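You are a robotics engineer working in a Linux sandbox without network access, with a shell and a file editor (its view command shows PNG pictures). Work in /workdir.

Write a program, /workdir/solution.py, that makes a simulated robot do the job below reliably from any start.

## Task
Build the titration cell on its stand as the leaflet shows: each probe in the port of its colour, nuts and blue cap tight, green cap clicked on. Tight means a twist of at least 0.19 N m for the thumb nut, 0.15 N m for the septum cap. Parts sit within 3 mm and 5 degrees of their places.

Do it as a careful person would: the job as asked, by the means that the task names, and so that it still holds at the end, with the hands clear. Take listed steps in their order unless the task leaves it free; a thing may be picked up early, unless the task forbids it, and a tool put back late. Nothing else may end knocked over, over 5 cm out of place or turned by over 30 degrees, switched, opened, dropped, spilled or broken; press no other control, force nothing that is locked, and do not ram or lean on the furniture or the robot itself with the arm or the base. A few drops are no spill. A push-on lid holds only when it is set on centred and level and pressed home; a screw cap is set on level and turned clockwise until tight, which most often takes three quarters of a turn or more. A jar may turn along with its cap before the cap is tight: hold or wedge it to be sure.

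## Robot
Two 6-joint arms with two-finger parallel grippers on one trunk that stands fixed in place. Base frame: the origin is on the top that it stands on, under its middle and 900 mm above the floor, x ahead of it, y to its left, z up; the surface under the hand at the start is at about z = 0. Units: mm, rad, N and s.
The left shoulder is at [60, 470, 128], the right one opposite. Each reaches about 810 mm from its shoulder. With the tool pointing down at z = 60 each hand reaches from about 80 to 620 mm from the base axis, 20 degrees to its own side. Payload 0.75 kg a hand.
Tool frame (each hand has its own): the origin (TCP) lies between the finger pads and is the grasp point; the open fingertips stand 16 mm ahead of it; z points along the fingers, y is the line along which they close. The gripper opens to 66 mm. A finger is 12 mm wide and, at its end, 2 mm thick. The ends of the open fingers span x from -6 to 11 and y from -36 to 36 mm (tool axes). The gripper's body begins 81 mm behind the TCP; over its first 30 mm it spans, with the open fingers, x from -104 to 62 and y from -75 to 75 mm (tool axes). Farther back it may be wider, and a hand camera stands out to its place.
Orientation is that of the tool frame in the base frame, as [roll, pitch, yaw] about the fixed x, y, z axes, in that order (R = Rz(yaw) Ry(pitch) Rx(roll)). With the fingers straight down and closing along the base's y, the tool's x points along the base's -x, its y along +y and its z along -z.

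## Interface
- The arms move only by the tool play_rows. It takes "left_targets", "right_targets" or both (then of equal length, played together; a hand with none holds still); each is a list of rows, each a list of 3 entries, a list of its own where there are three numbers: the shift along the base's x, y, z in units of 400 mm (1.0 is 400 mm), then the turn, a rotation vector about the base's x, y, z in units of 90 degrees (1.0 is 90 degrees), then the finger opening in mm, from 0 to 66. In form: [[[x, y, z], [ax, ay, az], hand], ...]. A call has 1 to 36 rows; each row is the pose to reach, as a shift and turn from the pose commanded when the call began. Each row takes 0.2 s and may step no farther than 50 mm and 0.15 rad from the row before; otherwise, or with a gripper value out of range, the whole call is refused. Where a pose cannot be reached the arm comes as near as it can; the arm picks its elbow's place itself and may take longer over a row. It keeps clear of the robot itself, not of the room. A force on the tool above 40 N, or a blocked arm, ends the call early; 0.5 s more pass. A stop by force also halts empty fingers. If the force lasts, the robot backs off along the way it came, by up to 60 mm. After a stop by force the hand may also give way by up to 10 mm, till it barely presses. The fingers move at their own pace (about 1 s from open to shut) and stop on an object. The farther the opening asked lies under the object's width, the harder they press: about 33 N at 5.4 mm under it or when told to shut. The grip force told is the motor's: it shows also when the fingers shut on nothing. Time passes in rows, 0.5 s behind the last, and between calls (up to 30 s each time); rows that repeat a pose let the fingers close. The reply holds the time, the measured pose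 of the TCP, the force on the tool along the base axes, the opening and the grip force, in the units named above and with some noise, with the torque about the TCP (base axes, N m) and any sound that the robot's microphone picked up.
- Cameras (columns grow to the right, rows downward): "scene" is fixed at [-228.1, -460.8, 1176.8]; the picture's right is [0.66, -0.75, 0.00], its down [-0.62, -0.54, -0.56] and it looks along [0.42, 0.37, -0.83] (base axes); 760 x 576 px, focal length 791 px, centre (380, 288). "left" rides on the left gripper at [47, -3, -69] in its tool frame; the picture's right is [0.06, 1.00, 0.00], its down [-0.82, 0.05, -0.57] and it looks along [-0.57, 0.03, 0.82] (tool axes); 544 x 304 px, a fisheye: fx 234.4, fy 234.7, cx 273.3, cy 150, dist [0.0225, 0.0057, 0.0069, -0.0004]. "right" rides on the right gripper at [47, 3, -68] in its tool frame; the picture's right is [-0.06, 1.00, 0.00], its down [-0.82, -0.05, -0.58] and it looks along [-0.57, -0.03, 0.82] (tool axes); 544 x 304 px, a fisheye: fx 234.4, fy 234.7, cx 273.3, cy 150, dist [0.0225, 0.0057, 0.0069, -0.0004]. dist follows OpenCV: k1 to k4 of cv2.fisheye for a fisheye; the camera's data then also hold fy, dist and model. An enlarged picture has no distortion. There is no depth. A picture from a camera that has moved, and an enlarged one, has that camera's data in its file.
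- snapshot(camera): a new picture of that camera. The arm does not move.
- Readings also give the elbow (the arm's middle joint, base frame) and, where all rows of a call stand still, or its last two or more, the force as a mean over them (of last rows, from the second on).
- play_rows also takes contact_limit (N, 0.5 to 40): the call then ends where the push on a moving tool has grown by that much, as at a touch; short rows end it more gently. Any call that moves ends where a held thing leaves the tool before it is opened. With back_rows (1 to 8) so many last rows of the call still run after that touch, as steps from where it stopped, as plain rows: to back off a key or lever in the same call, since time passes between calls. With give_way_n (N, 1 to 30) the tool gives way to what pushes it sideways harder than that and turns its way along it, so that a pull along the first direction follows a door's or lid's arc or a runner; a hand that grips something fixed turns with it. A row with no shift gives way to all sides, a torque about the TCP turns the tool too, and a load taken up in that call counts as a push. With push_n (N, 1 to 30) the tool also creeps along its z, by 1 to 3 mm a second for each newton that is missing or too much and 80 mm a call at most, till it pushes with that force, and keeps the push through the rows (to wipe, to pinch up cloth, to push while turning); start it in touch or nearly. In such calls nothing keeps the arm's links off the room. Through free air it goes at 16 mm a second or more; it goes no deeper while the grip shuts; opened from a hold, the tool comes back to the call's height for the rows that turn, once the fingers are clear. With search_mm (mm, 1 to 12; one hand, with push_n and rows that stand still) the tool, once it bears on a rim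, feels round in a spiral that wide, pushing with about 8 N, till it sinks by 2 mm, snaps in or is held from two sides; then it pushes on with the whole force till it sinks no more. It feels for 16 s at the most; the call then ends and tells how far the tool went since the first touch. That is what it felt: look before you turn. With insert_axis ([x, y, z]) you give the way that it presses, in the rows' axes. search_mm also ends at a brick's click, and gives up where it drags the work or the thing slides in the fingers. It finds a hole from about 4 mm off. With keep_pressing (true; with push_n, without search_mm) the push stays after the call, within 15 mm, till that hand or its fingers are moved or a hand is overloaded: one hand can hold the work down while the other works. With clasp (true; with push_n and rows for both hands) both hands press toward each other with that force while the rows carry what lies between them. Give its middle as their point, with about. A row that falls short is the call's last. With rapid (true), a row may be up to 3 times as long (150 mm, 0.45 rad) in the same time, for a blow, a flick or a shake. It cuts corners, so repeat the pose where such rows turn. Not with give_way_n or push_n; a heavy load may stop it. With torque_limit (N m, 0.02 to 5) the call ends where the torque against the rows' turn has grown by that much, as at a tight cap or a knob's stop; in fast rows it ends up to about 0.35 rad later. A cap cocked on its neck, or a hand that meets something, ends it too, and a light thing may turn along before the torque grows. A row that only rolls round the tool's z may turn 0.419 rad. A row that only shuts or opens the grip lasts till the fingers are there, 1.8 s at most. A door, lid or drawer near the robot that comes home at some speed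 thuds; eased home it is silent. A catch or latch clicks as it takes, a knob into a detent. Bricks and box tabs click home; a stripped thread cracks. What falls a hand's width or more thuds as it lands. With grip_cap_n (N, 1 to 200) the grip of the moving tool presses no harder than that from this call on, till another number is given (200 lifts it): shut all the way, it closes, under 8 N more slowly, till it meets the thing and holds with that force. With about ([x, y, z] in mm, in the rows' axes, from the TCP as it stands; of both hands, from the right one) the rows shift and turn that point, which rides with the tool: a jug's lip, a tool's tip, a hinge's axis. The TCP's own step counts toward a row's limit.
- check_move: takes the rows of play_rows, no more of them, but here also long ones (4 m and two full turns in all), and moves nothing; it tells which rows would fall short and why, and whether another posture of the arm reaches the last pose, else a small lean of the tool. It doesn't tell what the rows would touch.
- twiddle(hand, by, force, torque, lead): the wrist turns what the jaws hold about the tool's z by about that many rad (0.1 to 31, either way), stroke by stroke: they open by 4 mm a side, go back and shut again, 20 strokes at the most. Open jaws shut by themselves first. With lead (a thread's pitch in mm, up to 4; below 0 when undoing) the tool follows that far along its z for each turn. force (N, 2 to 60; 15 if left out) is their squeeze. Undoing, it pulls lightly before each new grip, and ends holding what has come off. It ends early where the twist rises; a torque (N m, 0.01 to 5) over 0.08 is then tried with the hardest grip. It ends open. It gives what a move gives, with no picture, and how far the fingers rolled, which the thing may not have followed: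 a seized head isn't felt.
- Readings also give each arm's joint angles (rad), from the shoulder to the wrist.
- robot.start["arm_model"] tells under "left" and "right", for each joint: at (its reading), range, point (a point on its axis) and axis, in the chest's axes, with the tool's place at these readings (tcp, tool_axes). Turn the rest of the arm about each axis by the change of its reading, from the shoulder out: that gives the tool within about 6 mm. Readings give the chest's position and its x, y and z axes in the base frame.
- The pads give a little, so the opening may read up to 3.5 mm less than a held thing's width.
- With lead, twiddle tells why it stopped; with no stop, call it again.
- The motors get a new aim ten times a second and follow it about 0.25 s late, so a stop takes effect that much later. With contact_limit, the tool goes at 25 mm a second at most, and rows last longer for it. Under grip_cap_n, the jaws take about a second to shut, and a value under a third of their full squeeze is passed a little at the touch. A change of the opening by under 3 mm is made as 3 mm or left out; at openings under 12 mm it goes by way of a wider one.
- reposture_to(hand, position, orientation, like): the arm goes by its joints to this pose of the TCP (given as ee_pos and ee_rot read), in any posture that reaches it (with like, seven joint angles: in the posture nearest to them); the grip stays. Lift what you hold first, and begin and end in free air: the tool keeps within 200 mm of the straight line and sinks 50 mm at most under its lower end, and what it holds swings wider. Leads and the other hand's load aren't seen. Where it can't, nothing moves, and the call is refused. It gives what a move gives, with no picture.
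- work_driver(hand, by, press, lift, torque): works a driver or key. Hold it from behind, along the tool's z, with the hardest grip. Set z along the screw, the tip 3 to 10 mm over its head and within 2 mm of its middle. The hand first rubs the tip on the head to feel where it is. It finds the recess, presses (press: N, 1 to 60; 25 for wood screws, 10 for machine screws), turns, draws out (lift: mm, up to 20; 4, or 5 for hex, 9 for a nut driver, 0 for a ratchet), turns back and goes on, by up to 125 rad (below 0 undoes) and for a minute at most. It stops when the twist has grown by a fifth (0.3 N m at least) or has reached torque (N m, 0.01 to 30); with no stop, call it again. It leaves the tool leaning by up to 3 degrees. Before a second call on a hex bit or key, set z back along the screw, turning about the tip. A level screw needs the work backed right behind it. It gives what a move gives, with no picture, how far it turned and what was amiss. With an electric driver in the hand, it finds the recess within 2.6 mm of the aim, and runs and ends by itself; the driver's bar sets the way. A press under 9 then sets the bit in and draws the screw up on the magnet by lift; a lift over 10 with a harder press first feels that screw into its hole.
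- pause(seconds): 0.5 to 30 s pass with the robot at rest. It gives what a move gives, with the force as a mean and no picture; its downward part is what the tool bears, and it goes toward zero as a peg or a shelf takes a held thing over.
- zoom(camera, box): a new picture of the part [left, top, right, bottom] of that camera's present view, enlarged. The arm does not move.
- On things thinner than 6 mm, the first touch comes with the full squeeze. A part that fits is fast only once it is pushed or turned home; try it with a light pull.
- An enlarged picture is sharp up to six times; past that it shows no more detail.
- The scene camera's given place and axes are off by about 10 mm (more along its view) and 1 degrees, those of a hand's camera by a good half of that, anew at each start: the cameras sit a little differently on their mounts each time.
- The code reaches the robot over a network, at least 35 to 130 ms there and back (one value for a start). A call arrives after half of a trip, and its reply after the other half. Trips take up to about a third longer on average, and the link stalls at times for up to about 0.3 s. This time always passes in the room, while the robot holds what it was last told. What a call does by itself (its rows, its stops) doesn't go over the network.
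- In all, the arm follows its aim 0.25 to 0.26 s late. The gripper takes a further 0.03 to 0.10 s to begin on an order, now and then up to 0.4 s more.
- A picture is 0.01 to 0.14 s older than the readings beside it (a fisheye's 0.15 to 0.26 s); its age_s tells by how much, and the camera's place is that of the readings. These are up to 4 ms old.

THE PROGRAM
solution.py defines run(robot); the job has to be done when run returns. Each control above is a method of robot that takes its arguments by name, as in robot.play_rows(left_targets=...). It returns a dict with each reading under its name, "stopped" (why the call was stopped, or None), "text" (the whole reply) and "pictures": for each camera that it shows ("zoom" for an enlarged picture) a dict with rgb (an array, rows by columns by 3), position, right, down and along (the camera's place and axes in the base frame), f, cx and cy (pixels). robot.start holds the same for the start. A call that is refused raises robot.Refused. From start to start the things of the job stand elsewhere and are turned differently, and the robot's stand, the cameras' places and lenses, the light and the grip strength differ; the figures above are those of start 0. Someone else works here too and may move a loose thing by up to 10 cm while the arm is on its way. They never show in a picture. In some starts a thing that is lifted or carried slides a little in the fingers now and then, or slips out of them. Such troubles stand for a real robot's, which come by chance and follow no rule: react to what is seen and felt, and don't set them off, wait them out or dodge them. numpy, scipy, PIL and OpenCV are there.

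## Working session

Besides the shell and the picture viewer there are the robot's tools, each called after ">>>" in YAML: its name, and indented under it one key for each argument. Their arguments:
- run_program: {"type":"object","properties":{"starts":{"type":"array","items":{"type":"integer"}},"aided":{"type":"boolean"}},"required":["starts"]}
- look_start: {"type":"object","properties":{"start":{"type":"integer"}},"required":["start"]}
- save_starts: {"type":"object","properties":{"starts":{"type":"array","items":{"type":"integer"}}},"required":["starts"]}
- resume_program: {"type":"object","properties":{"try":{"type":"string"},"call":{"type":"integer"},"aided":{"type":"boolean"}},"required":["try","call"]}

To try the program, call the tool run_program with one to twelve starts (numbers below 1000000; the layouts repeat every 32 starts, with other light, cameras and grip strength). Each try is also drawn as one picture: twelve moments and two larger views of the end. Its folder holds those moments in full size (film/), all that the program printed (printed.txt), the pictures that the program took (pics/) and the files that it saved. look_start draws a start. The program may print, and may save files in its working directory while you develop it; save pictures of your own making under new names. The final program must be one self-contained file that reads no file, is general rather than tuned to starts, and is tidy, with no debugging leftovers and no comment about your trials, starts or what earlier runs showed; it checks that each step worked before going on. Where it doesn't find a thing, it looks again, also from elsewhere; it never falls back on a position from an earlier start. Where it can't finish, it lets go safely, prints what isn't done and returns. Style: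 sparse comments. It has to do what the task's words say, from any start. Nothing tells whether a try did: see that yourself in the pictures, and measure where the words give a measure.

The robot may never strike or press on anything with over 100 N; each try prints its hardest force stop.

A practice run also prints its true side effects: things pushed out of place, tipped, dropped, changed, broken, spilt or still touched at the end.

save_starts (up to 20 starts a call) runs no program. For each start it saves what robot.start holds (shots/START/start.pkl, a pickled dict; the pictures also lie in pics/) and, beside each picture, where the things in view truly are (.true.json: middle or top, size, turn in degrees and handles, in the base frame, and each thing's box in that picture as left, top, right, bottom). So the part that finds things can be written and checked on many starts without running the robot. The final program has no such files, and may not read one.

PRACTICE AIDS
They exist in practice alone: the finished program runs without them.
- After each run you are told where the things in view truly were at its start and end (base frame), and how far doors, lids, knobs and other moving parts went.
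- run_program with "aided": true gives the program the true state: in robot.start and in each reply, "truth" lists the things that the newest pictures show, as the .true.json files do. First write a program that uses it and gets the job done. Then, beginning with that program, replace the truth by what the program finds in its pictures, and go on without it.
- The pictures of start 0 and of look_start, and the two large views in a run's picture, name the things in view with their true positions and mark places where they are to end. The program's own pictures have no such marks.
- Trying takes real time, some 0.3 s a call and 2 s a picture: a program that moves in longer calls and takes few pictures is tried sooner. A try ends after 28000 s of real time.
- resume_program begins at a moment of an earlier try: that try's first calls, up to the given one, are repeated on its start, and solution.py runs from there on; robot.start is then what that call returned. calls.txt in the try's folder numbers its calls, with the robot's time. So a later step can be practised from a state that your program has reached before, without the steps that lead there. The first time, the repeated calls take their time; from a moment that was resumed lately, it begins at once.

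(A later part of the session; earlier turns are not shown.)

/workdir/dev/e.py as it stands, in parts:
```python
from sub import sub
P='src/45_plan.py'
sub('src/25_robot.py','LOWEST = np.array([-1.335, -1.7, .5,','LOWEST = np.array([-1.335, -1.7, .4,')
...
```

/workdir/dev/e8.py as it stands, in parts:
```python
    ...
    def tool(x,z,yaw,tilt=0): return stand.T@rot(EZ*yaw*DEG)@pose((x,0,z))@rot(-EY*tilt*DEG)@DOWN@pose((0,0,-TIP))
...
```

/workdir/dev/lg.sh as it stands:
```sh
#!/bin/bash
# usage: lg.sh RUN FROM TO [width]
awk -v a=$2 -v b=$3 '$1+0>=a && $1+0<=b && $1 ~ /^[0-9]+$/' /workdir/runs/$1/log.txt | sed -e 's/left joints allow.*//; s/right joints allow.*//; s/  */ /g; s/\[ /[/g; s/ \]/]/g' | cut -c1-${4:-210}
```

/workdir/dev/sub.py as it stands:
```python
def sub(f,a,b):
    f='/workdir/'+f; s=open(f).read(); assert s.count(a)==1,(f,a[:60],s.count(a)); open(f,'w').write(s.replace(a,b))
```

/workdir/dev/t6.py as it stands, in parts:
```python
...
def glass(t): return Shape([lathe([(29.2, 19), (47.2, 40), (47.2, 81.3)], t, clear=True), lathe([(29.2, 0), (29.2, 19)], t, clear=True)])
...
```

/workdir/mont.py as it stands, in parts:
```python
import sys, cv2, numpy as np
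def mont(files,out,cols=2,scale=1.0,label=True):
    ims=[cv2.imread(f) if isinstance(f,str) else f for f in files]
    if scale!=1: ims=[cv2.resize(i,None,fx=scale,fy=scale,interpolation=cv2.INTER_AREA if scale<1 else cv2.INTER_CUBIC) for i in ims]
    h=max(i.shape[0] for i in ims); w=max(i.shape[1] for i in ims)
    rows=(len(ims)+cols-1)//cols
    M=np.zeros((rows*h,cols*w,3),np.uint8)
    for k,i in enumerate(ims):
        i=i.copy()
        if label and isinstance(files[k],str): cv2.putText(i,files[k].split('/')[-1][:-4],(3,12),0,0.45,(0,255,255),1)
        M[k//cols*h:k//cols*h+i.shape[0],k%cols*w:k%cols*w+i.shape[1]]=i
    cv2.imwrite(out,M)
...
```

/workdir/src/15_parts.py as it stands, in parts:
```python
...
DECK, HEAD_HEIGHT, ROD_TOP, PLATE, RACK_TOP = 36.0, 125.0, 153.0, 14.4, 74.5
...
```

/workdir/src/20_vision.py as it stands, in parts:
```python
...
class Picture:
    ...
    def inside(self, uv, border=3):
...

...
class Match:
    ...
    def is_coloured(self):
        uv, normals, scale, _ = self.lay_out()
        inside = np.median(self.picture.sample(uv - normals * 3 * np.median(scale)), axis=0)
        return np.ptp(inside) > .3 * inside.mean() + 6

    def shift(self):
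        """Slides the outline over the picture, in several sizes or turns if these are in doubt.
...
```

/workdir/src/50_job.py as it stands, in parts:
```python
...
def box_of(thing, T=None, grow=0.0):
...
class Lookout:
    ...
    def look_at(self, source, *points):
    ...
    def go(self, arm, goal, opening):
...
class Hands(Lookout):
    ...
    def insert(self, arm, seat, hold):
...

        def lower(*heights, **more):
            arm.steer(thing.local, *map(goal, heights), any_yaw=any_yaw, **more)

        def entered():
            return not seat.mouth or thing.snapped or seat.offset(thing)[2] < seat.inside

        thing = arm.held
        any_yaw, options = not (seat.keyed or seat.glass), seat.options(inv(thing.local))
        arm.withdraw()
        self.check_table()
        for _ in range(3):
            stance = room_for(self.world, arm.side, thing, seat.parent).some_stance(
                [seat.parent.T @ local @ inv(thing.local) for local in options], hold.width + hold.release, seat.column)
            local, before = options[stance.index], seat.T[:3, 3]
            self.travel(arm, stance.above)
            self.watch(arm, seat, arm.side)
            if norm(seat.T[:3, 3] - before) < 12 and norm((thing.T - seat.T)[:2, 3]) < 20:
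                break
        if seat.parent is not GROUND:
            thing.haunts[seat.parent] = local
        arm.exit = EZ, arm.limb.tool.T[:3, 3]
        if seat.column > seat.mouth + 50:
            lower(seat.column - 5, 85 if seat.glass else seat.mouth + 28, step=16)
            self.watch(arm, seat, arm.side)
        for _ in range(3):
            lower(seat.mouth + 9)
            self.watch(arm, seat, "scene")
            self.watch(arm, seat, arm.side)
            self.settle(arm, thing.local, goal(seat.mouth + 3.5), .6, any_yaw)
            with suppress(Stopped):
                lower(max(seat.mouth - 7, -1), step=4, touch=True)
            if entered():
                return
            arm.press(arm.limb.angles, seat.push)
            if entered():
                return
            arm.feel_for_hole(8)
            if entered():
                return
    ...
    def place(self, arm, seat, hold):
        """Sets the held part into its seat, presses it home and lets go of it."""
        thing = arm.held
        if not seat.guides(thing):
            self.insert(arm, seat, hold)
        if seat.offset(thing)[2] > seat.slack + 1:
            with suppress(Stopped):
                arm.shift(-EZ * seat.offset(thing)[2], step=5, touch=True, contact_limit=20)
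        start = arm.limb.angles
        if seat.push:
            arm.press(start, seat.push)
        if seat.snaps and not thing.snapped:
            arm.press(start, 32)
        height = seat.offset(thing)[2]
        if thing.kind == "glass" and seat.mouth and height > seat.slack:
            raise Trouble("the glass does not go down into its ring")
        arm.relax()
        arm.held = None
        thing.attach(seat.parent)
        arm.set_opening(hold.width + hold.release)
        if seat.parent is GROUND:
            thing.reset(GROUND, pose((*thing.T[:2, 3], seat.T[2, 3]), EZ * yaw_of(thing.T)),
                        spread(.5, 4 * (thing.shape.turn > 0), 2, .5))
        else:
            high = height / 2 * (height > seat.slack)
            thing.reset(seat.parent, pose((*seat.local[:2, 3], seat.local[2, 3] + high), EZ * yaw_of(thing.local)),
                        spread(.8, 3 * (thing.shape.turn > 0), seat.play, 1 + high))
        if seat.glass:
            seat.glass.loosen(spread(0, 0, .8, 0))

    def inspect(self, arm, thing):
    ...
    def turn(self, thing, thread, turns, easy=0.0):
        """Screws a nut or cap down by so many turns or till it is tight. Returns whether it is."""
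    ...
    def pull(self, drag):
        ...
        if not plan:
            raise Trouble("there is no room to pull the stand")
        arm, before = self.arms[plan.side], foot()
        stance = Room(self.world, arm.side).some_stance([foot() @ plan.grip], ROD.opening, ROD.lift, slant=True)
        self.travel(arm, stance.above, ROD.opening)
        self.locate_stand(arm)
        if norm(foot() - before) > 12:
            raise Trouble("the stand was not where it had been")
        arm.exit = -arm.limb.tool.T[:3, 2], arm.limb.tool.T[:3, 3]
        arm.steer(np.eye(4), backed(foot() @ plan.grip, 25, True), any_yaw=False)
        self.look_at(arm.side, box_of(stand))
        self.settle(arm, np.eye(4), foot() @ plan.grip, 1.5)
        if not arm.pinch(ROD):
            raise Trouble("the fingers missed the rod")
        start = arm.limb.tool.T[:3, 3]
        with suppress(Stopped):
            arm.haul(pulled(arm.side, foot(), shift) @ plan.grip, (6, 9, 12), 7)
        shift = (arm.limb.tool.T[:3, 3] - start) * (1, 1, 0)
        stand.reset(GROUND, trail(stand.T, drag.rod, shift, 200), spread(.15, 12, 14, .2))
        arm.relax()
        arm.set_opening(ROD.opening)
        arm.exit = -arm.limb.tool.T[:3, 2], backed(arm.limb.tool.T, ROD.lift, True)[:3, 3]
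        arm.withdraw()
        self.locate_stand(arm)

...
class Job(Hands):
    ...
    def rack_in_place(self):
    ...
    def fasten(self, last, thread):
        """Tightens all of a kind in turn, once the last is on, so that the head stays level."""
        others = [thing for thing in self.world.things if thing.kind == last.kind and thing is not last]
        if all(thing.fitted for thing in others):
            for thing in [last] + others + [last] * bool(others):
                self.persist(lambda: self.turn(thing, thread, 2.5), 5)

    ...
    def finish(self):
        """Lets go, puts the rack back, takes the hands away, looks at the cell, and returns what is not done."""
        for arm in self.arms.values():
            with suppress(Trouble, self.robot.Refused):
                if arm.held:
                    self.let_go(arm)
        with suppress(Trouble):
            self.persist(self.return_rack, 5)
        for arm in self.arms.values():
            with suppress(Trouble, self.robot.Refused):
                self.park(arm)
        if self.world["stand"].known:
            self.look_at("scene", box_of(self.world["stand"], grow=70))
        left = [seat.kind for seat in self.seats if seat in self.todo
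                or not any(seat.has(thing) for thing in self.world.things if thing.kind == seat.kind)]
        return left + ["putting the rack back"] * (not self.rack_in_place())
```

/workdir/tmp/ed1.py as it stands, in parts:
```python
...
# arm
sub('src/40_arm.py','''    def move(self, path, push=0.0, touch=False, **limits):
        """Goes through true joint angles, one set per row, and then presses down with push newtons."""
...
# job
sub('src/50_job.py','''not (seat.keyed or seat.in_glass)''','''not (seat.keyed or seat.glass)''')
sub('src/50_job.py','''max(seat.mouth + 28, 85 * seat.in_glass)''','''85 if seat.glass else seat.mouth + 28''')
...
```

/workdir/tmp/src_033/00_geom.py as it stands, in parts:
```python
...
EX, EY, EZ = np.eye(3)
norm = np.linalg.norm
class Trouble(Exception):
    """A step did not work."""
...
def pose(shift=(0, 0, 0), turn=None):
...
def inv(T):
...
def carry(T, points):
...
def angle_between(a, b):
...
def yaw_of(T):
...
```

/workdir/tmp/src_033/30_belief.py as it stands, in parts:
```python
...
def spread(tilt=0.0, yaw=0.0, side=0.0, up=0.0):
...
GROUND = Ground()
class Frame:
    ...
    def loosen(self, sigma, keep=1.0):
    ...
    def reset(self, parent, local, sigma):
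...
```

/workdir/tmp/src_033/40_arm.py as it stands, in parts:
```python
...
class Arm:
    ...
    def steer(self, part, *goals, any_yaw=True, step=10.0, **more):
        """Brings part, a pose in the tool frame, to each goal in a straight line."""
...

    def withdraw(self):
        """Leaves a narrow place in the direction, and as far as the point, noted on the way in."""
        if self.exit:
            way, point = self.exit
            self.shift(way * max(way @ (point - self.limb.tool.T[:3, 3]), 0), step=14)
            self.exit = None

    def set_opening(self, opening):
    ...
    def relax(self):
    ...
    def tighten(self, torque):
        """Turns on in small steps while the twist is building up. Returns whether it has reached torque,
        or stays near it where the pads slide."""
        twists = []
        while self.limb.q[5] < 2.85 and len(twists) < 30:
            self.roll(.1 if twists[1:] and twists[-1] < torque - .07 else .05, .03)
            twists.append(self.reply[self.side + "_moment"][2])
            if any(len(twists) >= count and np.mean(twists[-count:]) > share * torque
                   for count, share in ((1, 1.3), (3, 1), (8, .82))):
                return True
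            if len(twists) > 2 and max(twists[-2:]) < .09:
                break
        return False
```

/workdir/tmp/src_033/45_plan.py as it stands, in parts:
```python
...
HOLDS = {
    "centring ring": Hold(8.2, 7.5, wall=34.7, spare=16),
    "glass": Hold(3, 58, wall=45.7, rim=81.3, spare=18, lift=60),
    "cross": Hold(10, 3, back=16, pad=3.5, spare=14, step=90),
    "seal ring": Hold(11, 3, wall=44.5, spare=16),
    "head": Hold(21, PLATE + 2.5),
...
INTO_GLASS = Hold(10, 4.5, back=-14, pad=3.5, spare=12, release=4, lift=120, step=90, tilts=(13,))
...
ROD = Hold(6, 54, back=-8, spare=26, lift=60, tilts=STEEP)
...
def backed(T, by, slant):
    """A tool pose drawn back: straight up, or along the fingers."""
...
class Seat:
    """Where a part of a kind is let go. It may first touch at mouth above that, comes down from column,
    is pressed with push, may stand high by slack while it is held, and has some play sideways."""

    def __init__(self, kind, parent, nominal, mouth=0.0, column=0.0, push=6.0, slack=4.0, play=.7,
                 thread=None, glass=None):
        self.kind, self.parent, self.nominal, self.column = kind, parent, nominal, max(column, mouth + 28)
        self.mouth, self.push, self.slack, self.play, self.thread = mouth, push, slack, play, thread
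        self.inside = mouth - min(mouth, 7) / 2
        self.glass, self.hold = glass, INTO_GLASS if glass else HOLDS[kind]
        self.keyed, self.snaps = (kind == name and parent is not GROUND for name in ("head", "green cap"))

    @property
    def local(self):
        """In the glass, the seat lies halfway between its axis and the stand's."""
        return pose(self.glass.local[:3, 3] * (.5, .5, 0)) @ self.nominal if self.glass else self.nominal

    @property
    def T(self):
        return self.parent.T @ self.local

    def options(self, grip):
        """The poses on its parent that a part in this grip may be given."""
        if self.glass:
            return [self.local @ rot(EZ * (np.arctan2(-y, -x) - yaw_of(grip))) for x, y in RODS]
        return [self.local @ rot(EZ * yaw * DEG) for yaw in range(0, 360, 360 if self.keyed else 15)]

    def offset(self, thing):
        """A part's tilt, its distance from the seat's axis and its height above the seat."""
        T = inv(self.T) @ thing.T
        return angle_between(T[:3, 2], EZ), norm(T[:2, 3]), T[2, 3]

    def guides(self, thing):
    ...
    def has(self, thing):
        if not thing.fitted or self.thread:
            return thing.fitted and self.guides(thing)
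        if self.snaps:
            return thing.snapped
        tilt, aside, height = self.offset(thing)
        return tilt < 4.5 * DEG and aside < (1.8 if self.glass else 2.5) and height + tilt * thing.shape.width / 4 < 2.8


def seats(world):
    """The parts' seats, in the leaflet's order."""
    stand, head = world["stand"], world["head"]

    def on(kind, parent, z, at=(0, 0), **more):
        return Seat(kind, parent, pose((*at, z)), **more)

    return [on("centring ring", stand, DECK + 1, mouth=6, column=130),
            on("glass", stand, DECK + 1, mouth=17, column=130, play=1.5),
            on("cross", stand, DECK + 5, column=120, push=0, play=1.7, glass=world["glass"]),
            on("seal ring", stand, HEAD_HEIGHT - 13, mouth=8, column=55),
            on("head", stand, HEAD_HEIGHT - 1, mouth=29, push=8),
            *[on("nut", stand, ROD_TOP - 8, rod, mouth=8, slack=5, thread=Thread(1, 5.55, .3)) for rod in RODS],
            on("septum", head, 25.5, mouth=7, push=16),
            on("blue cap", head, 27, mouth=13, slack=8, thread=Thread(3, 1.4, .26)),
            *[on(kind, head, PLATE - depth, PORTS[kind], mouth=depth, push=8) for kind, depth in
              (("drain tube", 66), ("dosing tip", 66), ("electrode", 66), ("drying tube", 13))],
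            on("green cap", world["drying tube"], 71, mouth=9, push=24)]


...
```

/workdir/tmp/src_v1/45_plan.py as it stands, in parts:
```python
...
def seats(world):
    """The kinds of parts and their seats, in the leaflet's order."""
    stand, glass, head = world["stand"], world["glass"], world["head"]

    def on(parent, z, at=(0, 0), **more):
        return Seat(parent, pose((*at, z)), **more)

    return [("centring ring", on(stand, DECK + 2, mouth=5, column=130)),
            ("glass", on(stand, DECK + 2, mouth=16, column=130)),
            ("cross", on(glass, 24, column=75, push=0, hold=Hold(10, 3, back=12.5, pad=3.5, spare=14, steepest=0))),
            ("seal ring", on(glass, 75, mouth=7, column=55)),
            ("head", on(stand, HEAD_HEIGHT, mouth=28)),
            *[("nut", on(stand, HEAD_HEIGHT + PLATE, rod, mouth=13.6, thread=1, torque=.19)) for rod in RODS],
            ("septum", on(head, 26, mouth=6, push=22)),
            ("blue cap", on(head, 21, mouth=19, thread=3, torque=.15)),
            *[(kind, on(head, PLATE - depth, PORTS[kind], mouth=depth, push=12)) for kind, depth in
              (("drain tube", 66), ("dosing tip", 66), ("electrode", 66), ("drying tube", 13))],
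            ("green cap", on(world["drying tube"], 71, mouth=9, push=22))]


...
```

```bash
cd /workdir; python mont.py tmp/m.png 4 0.7 runs/033_start18/ov/{203,204,213,214}.jpg runs/033_start10/ov/{089,091,093,094}.jpg; dev/lg.sh 033_start10 84 143 200 | grep -v 'z\[0' | head -90
```

```text
 84 . play r 6 t173 p [242.2 121.9 78.9] F [-0.6 -1.8 1.6] Mz -0.01 q-0.13 w 20.50 0.00 
 85 . play r 1 t174 p [242. 120.9 75.7] F [-1.1 -5.6 0.2] Mz 0.02 q-0.14 w 2.30 32.70 
 85 PLACE glass [276.03 -89.49 38.23]
 86 . play r 7 t176 p [243.3 119.5 133.8] F [0.5 2.7 -4.9] Mz -0.01 q-0.13 w 2.30 33.10 
 87 # s f639 rack100/0 seal98/0 cent79/0 blue100/0 gree100/0 nut100/0 sept100/0 stan42/0 cros74/0
 87 glass true [205. 122. 101.] tilt5 z[55.0, 147.0] est-true [1. -2.6 -2.2] inhand [0.4 -0.3 -0.3 1.2 1.7 3.6] | stand e [-2.1 -1.5 0.7]
 88 . play r 18 t181 p [315.8 -104.7 242.6] F [5.1 6.1 0.9] Mz 0.01 q-0.09 w 2.20 33.00 
 89 # r f219 rack89/1 cent54/6!(47) stan56/1
 89 glass true [281. -84. 209.] tilt5 z[162.0, 255.0] est-true [-4.2 -6. -3.3] inhand [0.4 -0.3 -0.3 1.2 1.8 3.7] | stand e [-2.1 -1.5 0.7]
 90 . play r 9 t183 p [313. -103.5 160.8] F [-0.5 0.5 1.5] Mz 0.01 q-0.12 w 2.20 33.20 
 91 # r f219 rack100/0!(14) cent67/2 stan60/16
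 91 glass true [279. -85. 127.] tilt5 z[81.0, 173.0] est-true [-4.2 -5.1 -2.1] inhand [0.4 -0.3 -0.3 1.2 1.8 3.7] | stand e [-2.2 -1.5 0.7]
 92 . play r 5 t185 p [312.9 -103.2 141.2] F [-0.3 1.2 1.2] Mz -0.03 q-0.12 w 2.20 33.00 
 93 # s f2000 rack97/0 cent51/0!(35) blue99/1 gree100/0 nut83/0 stan56/1 cros81/0
 93 glass true [280. -85. 107.] tilt5 z[61.0, 154.0] est-true [-4.8 -4.4 -1.5] inhand [0.4 -0.3 -0.3 1.2 1.8 3.7] | stand e [-2.2 -1.6 0.7]
 94 # r f219 rack100/0!(9) cent72/2 stan63/10
 94 glass true [280. -85. 107.] tilt5 z[61.0, 154.0] est-true [-4.9 -5.3 -1.4] inhand [0.4 -0.3 -0.3 1.2 1.8 3.7] | stand e [-2.2 -1.6 0.7]
 95 . play r 3 t186 p [312.9 -103.3 134.7] F [-0.2 -0.2 0.9] Mz 0.01 q-0.13 w 2.20 32.80 
 96 . play r 3 t187 p [313.1 -102.4 135.] F [-2.8 -3.9 -2.5] Mz 0.01 q-0.14 w 2.20 33.20 
 97 . play r 3 t188 p [314. -102.7 134.8] F [-2.1 -2.2 -0.1] Mz 0.05 q-0.14 w 2.20 32.60 
 98 . play r 5 t190 p [314.2 -103.1 126.8] F [-2.2 -1.8 6.4] Mz 0.14 q-0.14 w 2.20 32.80 
 99 . play r 5 t192 p [316.3 -103.5 122.8] F [-2.8 -8.7 14.2] Mz 0.32 q-0.16 w 2.90 32.60 
 99 entered 7.97
100 . play r 4 t193 p [315.6 -105.9 120.2] F [-2.1 -3.2 7.6] Mz 0.20 q-0.16 w 2.70 33.10 
100 trouble the glass does not go down into its ring
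100 PLACE glass [205.76 121.17 0.01]
101 . play r 11 t196 p [318.1 -107. 238.9] F [0.6 1.8 -5.] Mz 0.03 q-0.16 w 2.20 32.80 
102 # s f639 rack100/0 elec79/0 dosi100/0 seal98/0 dryi84/0 cent78/1 blue100/0 gree100/0 nut100/0 sept100/0 stan45/0 cros73/0
102 glass true [282. -89. 205.] tilt4 z[161.0, 249.0] est-true [-4.2 -5.3 -2.1] inhand [0.4 -0.3 -0.3 1.2 1.8 3.7] | stand e [-2.2 -1.6 0.8]
103 . play r 18 t200 p [242.4 120.3 136.3] F [-2. -9.7 -3.5] Mz 0.02 q-0.13 w 2.20 32.40 
104 # r f219 sept99/1
104 glass true [205. 124. 103.] tilt5 z[58.0, 148.0] est-true [-0.1 -3.9 -1.4] inhand [0.4 -0.3 -0.3 1.2 1.8 3.7] | stand e [-2.3 -1.4 0.8]
105 . play r 6 t202 p [243.6 121.2 102.2] F [0. -0.1 1.] Mz 0.01 q-0.15 w 2.20 32.80 
106 # r f219 sept97/0
106 glass true [207. 124. 69.] tilt5 z[24.0, 114.0] est-true [-1.1 -4.2 -1.5] inhand [0.4 -0.3 -0.3 1.2 1.8 3.7] | stand e [-2.3 -1.3 0.8]
107 . play r 4 t203 p [243.4 122.5 85.4] F [0.1 -0.1 1.6] Mz -0.01 q-0.17 w 2.20 32.40 
108 # s f1744 seal90/0 cent63/17 sept99/0 stan49/0 cros69/1
108 glass true [207. 125. 52.] tilt5 z[6.0, 97.0] est-true [-1.1 -3.5 -1.3] inhand [0.4 -0.3 -0.3 1.2 1.8 3.7] | stand e [-2.3 -1.4 0.8]
109 # r f219 sept90/0
109 glass true [207. 125. 52.] tilt5 z[6.0, 97.0] est-true [-1.6 -4.5 -1.2] inhand [0.4 -0.3 -0.3 1.3 1.8 3.7] | stand e [-2.3 -1.4 0.8]
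110 . play r 3 t205 p [244.2 122.5 79.4] F [-0.6 -3.7 -0.9] Mz 0.03 q-0.17 w 2.20 33.10 
111 . play r 3 t206 p [243.9 120.8 77.1] F [-1.9 -9.4 -2.9] Mz 0.01 q-0.16 w 2.20 33.20 
112 . play r 3 t207 p [243.7 121.8 77.4] F [2.3 6.6 -2.8] Mz -0.02 q-0.16 w 2.20 32.70 
113 . play r 3 t208 p [244.1 122.5 76.5] F [-0.7 1.4 4.7] Mz 0.05 q-0.17 w 2.20 33.00 
113 seated 1.76
114 . play r 2 t209 p [244.2 122.5 76.6] F [0.9 2.6 -2.1] Mz 0.04 q-0.17 w 2.20 32.90 
115 . play r 1 t210 p [244.1 122.6 76.7] F [0.9 1.7 -0.4] Mz 0.02 q-0.17 w 11.20 0.00 
115 PICK glass left slope 24 [206. 122. 41.]
116 . play r 7 t212 p [244.6 122.9 137.1] F [-0.1 2.3 -2.9] Mz 0.04 q-0.16 w 11.20 0.00 
117 . play r 28 t218 p [406.2 -602.9 293.2] F [5.9 -2.1 2.3] Mz 0.03 q-0.08 w 11.20 0.10 
118 . play r 19 t223 p [182.6 -687.5 316.2] F [3. -3.6 3.2] Mz -0.02 q-0.05 w 11.20 0.10 
119 . play l 28 t229 p [332.3 242. 174.8] F [-0.3 0.1 2.1] Mz 0.01 q0.01 w 20.90 0.00 
120 . play l 15 t232 p [167.1 110. 133.3] F [0.2 -0.3 2.8] Mz 0.00 q0.01 w 20.90 0.10 
121 # l f295 fing91/2 rack100/1 elec81/1 dryi96/0 cent76/2 gree95/2 nut72/3 stan42/0 glas90/8
122 . play l 4 t234 p [169. 113.3 106.3] F [0.4 -0.2 3.5] Mz 0.00 q0.00 w 20.90 0.00 
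123 # l f266 fing94/2 rack97/0 elec100/0 dosi23/0!(39) dryi96/0 cent71/0 gree86/0 nut73/1 stan48/0 glas77/0
124 . play l 6 t236 p [168.7 114. 73.7] F [-0.2 -1. 3.4] Mz 0.00 q0.01 w 20.90 0.10 
125 . play l 1 t237 p [167.8 113.7 73.2] F [-0.3 -1.4 4.2] Mz 0.00 q-0.01 w 2.90 33.00 
125 PLACE glass [275.28 -89.74 38.34]
126 . play l 7 t239 p [168.5 113.4 132.6] F [0.3 -0.8 -5.1] Mz 0.01 q-0.01 w 2.90 33.10 
127 # s f639 rack95/0 elec79/0 drai100/0 dosi100/0 seal97/0 dryi78/0 cent78/1 blue100/0 gree100/0 nut100/0 nut96/0 nut95/0 stan40/0 cros75/0
127 glass true [210. 123. 101.] tilt1 z[59.0, 143.0] est-true [-1.6 3.4 -2.] inhand [0.2 0. 0.3 1. 0.6 0.3] | stand e [-2.8 -1.8 0.8]
128 . play l 26 t245 p [234.2 -84.8 238.5] F [-4.1 10.5 -6.7] Mz 0.02 q-0.41 w 2.90 33.60 
129 # l f268 rack88/0!(14) cent62/0 blue97/4 stan64/3 cros44/0!(100)
129 glass true [278. -92. 209.] tilt1 z[166.0, 251.0] est-true [-1.9 1.3 -1.7] inhand [0.2 0. 0.3 0.9 0.5 0.3] | stand e [-2.8 -1.8 0.9]
130 . play l 9 t248 p [232.3 -86.6 153.5] F [2.6 -7. -0.7] Mz -0.04 q-0.42 w 2.90 32.70 
131 # l f233 rack100/5!(8) cent43/1!(42) blue97/4 stan52/1 cros65/11
131 glass true [277. -92. 124.] tilt1 z[81.0, 166.0] est-true [-2.1 1.5 -0.8] inhand [0.2 0. 0.3 1. 0.4 0.4] | stand e [-2.8 -1.8 1.]
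132 . play l 4 t249 p [233.1 -87. 137.2] F [2.4 -8.2 0.7] Mz -0.01 q-0.43 w 2.90 33.20 
133 # s f2000 rack97/0 cent56/8 blue97/0 gree100/0 nut82/0 stan64/3 cros77/0
133 glass true [278. -92. 108.] tilt2 z[65.0, 151.0] est-true [-3.1 2. -0.5] inhand [0.2 0. 0.3 1. 0.4 0.4] | stand e [-2.8 -1.8 1.]
134 # l f219 rack91/1!(8) cent43/0!(31) blue97/2 stan42/1 cros61/9
134 glass true [278. -92. 108.] tilt2 z[65.0, 151.0] est-true [-2.3 1.7 -1.3] inhand [0.2 0. 0.3 1. 0.4 0.4] | stand e [-2.8 -1.8 1.]
135 . play l 3 t250 p [233.5 -87.2 127.6] F [0.5 -1.4 0.7] Mz -0.06 q-0.43 w 2.90 33.40 
136 . play l 3 t252 p [233.6 -88. 130.8] F [-0.1 0.4 -5.3] Mz 0.01 q-0.43 w 2.90 33.40 
137 . play l 5 t253 p [232.6 -86.8 122.5] F [0.1 3.1 7.5] Mz 0.23 q-0.42 w 2.90 33.20 
138 . play l 5 t255 p [229.7 -87.5 117.6] F [-3.1 7.2 10.] Mz 0.34 q-0.41 w 3.40 33.20 
138 entered 7.86
139 . play l 4 t256 p [230.8 -83.3 109.8] F [0.1 -1.3 3.3] Mz 0.00 q-0.42 w 2.90 33.00 
139 seated 0.34
140 . play l 2 t257 p [230.7 -83.2 109.8] F [-0.3 0.3 -3.3] Mz 0.01 q-0.42 w 2.90 32.80 
141 . play l 1 t258 p [230.8 -83.1 110.] F [-0.4 1.3 -2.1] Mz 0.02 q-0.42 w 11.00 0.10 
142 . play l 14 t262 p [231.7 -83.1 239.] F [-3.3 10. -4.4] Mz -0.05 q-0.36 w 11.00 0.10 
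143 # l f317 fing89/1 rack96/0 drai98/0 dosi100/0!(10) dryi80/0 blue97/0 nut73/0 nut85/0 nut99/0 stan54/4 glas31/3!(91) cros64/17
143 glass true [276. -87. 79.] tilt0 z[38.0, 120.0] est-true [-0.8 -2.8 0.2] | stand e [-2.8 -1.8 1.]
```

```bash
cd /workdir/dev; python - <<'E'
from sub import sub
sub('src/20_vision.py','np.ptp(inside) > .3 * inside.mean() + 6','np.ptp(inside) > .26 * inside.mean() + 5')
sub('src/45_plan.py','''    """Where a part of a kind is let go. It may first touch at mouth above that, comes down from column,
    is pressed with push, may stand high by slack while it is held, and has some play sideways."""

    def __init__(self, kind, parent, nominal, mouth=0.0, column=0.0, push=6.0, slack=4.0, play=.7,
                 thread=None, glass=None):
        self.kind, self.parent, self.nominal, self.column = kind, parent, nominal, max(column, mouth + 28)
        self.mouth, self.push, self.slack, self.play, self.thread = mouth, push, slack, play, thread
        self.inside = mouth - min(mouth, 7) / 2
        self.glass, self.hold = glass, INTO_GLASS if glass else HOLDS[kind]
        self.keyed, self.snaps = (kind == name and parent is not GROUND for name in ("head", "green cap"))

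    @property
    def local(self):
        """In the glass, the seat lies halfway between its axis and the stand's."""''','''    """Where a part of a kind is let go. It comes down from column above that, may first touch at mouth, has entered
    at inside, is pressed with push, may stand high by slack while it is held, and has some play sideways."""

    def __init__(self, kind, parent, nominal, mouth=0.0, column=0.0, inside=None, push=6.0, slack=4.0, play=.7,
                 thread=None, glass=None):
        self.kind, self.parent, self.nominal, self.thread, self.glass = kind, parent, nominal, thread, glass
        self.mouth, self.column, self.inside = mouth, max(column, mouth + 28), inside or mouth - min(mouth, 7) / 2
        self.push, self.slack, self.play = push, slack, play
        self.sunk, self.keyed, self.snaps = (kind == name and parent is not GROUND
                                             for name in ("cross", "head", "green cap"))
        self.hold = INTO_GLASS if self.sunk else HOLDS[kind]

    @property
    def local(self):
        """In or on the glass, the seat lies halfway between its axis and the stand's."""''')
sub('src/45_plan.py','''        if self.glass:
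            return [self.local @ rot''','''        if self.sunk:
            return [self.local @ rot''')
sub('src/45_plan.py','''        """A part's tilt, its distance from the seat's axis and its height above the seat."""
        T = inv(self.T) @ thing.T
        return angle_between(T[:3, 2], EZ), norm(T[:2, 3]), T[2, 3]
''','''        """A part's tilt, its distance from the seat's axis (or both axes) and its height above the seat."""
        T, axes = inv(self.T) @ thing.T, [self.glass, self.parent] if self.glass else [self]
        return angle_between(T[:3, 2], EZ), max(norm((inv(axis.T) @ thing.T)[:2, 3]) for axis in axes), T[2, 3]
''')
sub('src/45_plan.py','''aside < (1.8 if self.glass else 2.5) and height''','''aside < 2.5 - .3 * self.sunk and height''')
sub('src/45_plan.py','''    stand, head = world["stand"], world["head"]
''','''    stand, glass, head = world["stand"], world["glass"], world["head"]
''')
sub('src/45_plan.py','''mouth=17, column=130, play=1.5),''','''mouth=17, column=130, inside=4, play=1.5),''')
sub('src/45_plan.py','''play=1.7, glass=world["glass"]),
            on("seal ring", stand, HEAD_HEIGHT - 13, mouth=8, column=55),''','''play=1.7, glass=glass),
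            on("seal ring", stand, HEAD_HEIGHT - 13, mouth=8, column=55, inside=2, play=1.2, glass=glass),''')
sub('src/50_job.py','not (seat.keyed or seat.glass)','not (seat.keyed or seat.sunk)')
sub('src/50_job.py','85 if seat.glass else','85 if seat.sunk else')
sub('src/50_job.py','lower(max(seat.mouth - 7, -1), step=4','lower(max(seat.inside - 3.5, -1), step=4')
sub('src/50_job.py','''        if not seat.guides(thing):
            self.insert''','''        if seat.glass or not seat.guides(thing):
            self.insert''')
sub('src/50_job.py','''        height = seat.offset(thing)[2]
        if thing.kind == "glass" and seat.mouth and height > seat.slack:
            raise Trouble("the glass does not go down into its ring")
        arm.relax()
''','''        high = max(seat.offset(thing)[2] - 1, 0)
        arm.relax()
''')
sub('src/50_job.py','''            high = height / 2 * (height > seat.slack)
            thing.reset(seat.parent, pose((*seat.local[:2, 3], seat.local[2, 3] + high), EZ * yaw_of(thing.local)),
                        spread(.8, 3 * (thing.shape.turn > 0), seat.play, 1 + high))
        if seat.glass:
            seat.glass.loosen(spread(0, 0, .8, 0))
''','''            thing.reset(seat.parent, pose(seat.local[:3, 3] + EZ * high / 2, EZ * yaw_of(thing.local)),
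                        spread(min(.8 + high, 4), 3 * (thing.shape.turn > 0), seat.play, 1 + high))
        if seat.glass:
            seat.glass.loosen(spread(0, 0, 1.2, 0))
        if seat.sunk:
            arm.exit_along_fingers(hold.lift)
''')
sub('src/50_job.py','''        arm.exit = -arm.limb.tool.T[:3, 2], backed(arm.limb.tool.T, ROD.lift, True)[:3, 3]
''','''        arm.exit_along_fingers(ROD.lift)
''')
sub('src/50_job.py','''        arm.exit = -arm.limb.tool.T[:3, 2], arm.limb.tool.T[:3, 3]
''','''        arm.exit_along_fingers(0)
''')
sub('src/40_arm.py','''    def withdraw(self):
        """Leaves a narrow place in the direction, and as far as the point, noted on the way in."""
        if self.exit:
            way, point = self.exit
            self.shift(way * max(way @ (point - self.limb.tool.T[:3, 3]), 0), step=14)
            self.exit = None
''','''    def exit_along_fingers(self, length):
        self.exit = -self.limb.tool.T[:3, 2], carry(self.limb.tool.T, -EZ * length)

    def withdraw(self):
        """Leaves a narrow place, slowly at first, in the direction and as far as the point noted for that."""
        if self.exit:
            (way, point), T = self.exit, self.limb.tool.T
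            lengths = np.unique(np.clip(way @ (point - T[:3, 3]), 0, (4, 12, 300)))
            self.steer(np.eye(4), *(pose(way * length) @ T for length in lengths), any_yaw=False, step=14)
            self.exit = None
''')
sub('src/40_arm.py','''        twists = []
''','''        twists, start = [], self.limb.T[:3, 3]
''')
sub('src/40_arm.py','''((1, 1.3), (3, 1), (8, .82))):
                return True
''','''((1, 1.3), (3, 1), (4, .9), (8, .82))):
                return True
            if norm(self.limb.T[:3, 3] - start) > 4:
                raise Trouble("the fingers creep off what they turn")
''')
sub('src/50_job.py','''self.turn(thing, thread, 2.5), 5)''','''self.turn(thing, thread, 2.5), 7)''')
sub('src/50_job.py','''takes the hands away, looks at the cell, and returns''','''takes the hands away, and returns''')
sub('src/50_job.py','''        if self.world["stand"].known:
            self.look_at("scene", box_of(self.world["stand"], grow=70))
        left = [seat.kind for seat in self.seats if seat in self.todo
                or not any(seat.has(thing) for thing in self.world.things if thing.kind == seat.kind)]
        return left + ["putting the rack back"] * (not self.rack_in_place())''','''        loose = [thing.kind for thing in self.world.things if not thing.fitted]
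        left = [seat.kind for seat in self.seats if seat in self.todo or seat.kind in loose]
        return left + ["putting the rack back"] * (not self.rack_in_place())''')
E
grep -n "arm.exit\|self.exit" ../src/*.py
```

```text
../src/40_arm.py:20:        self.opening, self.held, self.held_width, self.exit = 66.0, None, 0.0, None
../src/40_arm.py:117:        self.exit = -self.limb.tool.T[:3, 2], carry(self.limb.tool.T, -EZ * length)
../src/40_arm.py:121:        if self.exit:
../src/40_arm.py:122:            (way, point), T = self.exit, self.limb.tool.T
../src/40_arm.py:125:            self.exit = None
../src/50_job.py:181:        arm.exit = EZ, (thing.T @ grip)[:3, 3] + EZ * hold.lift
../src/50_job.py:241:        arm.exit = EZ, arm.limb.tool.T[:3, 3]
../src/50_job.py:292:            arm.exit_along_fingers(hold.lift)
../src/50_job.py:325:        arm.held, arm.exit = None, (EZ, arm.limb.tool.T[:3, 3] + EZ * 80)
../src/50_job.py:348:        if arm.exit is None or norm(pose_miss(arm.limb.tool.T, thing.T @ plan.grip)[3:]) > 2.5 \
../src/50_job.py:379:        arm.exit_along_fingers(0)
../src/50_job.py:392:        arm.exit_along_fingers(ROD.lift)
../src/50_job.py:412:        arm.exit = EZ, arm.limb.tool.T[:3, 3] + EZ * BAR.lift
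```

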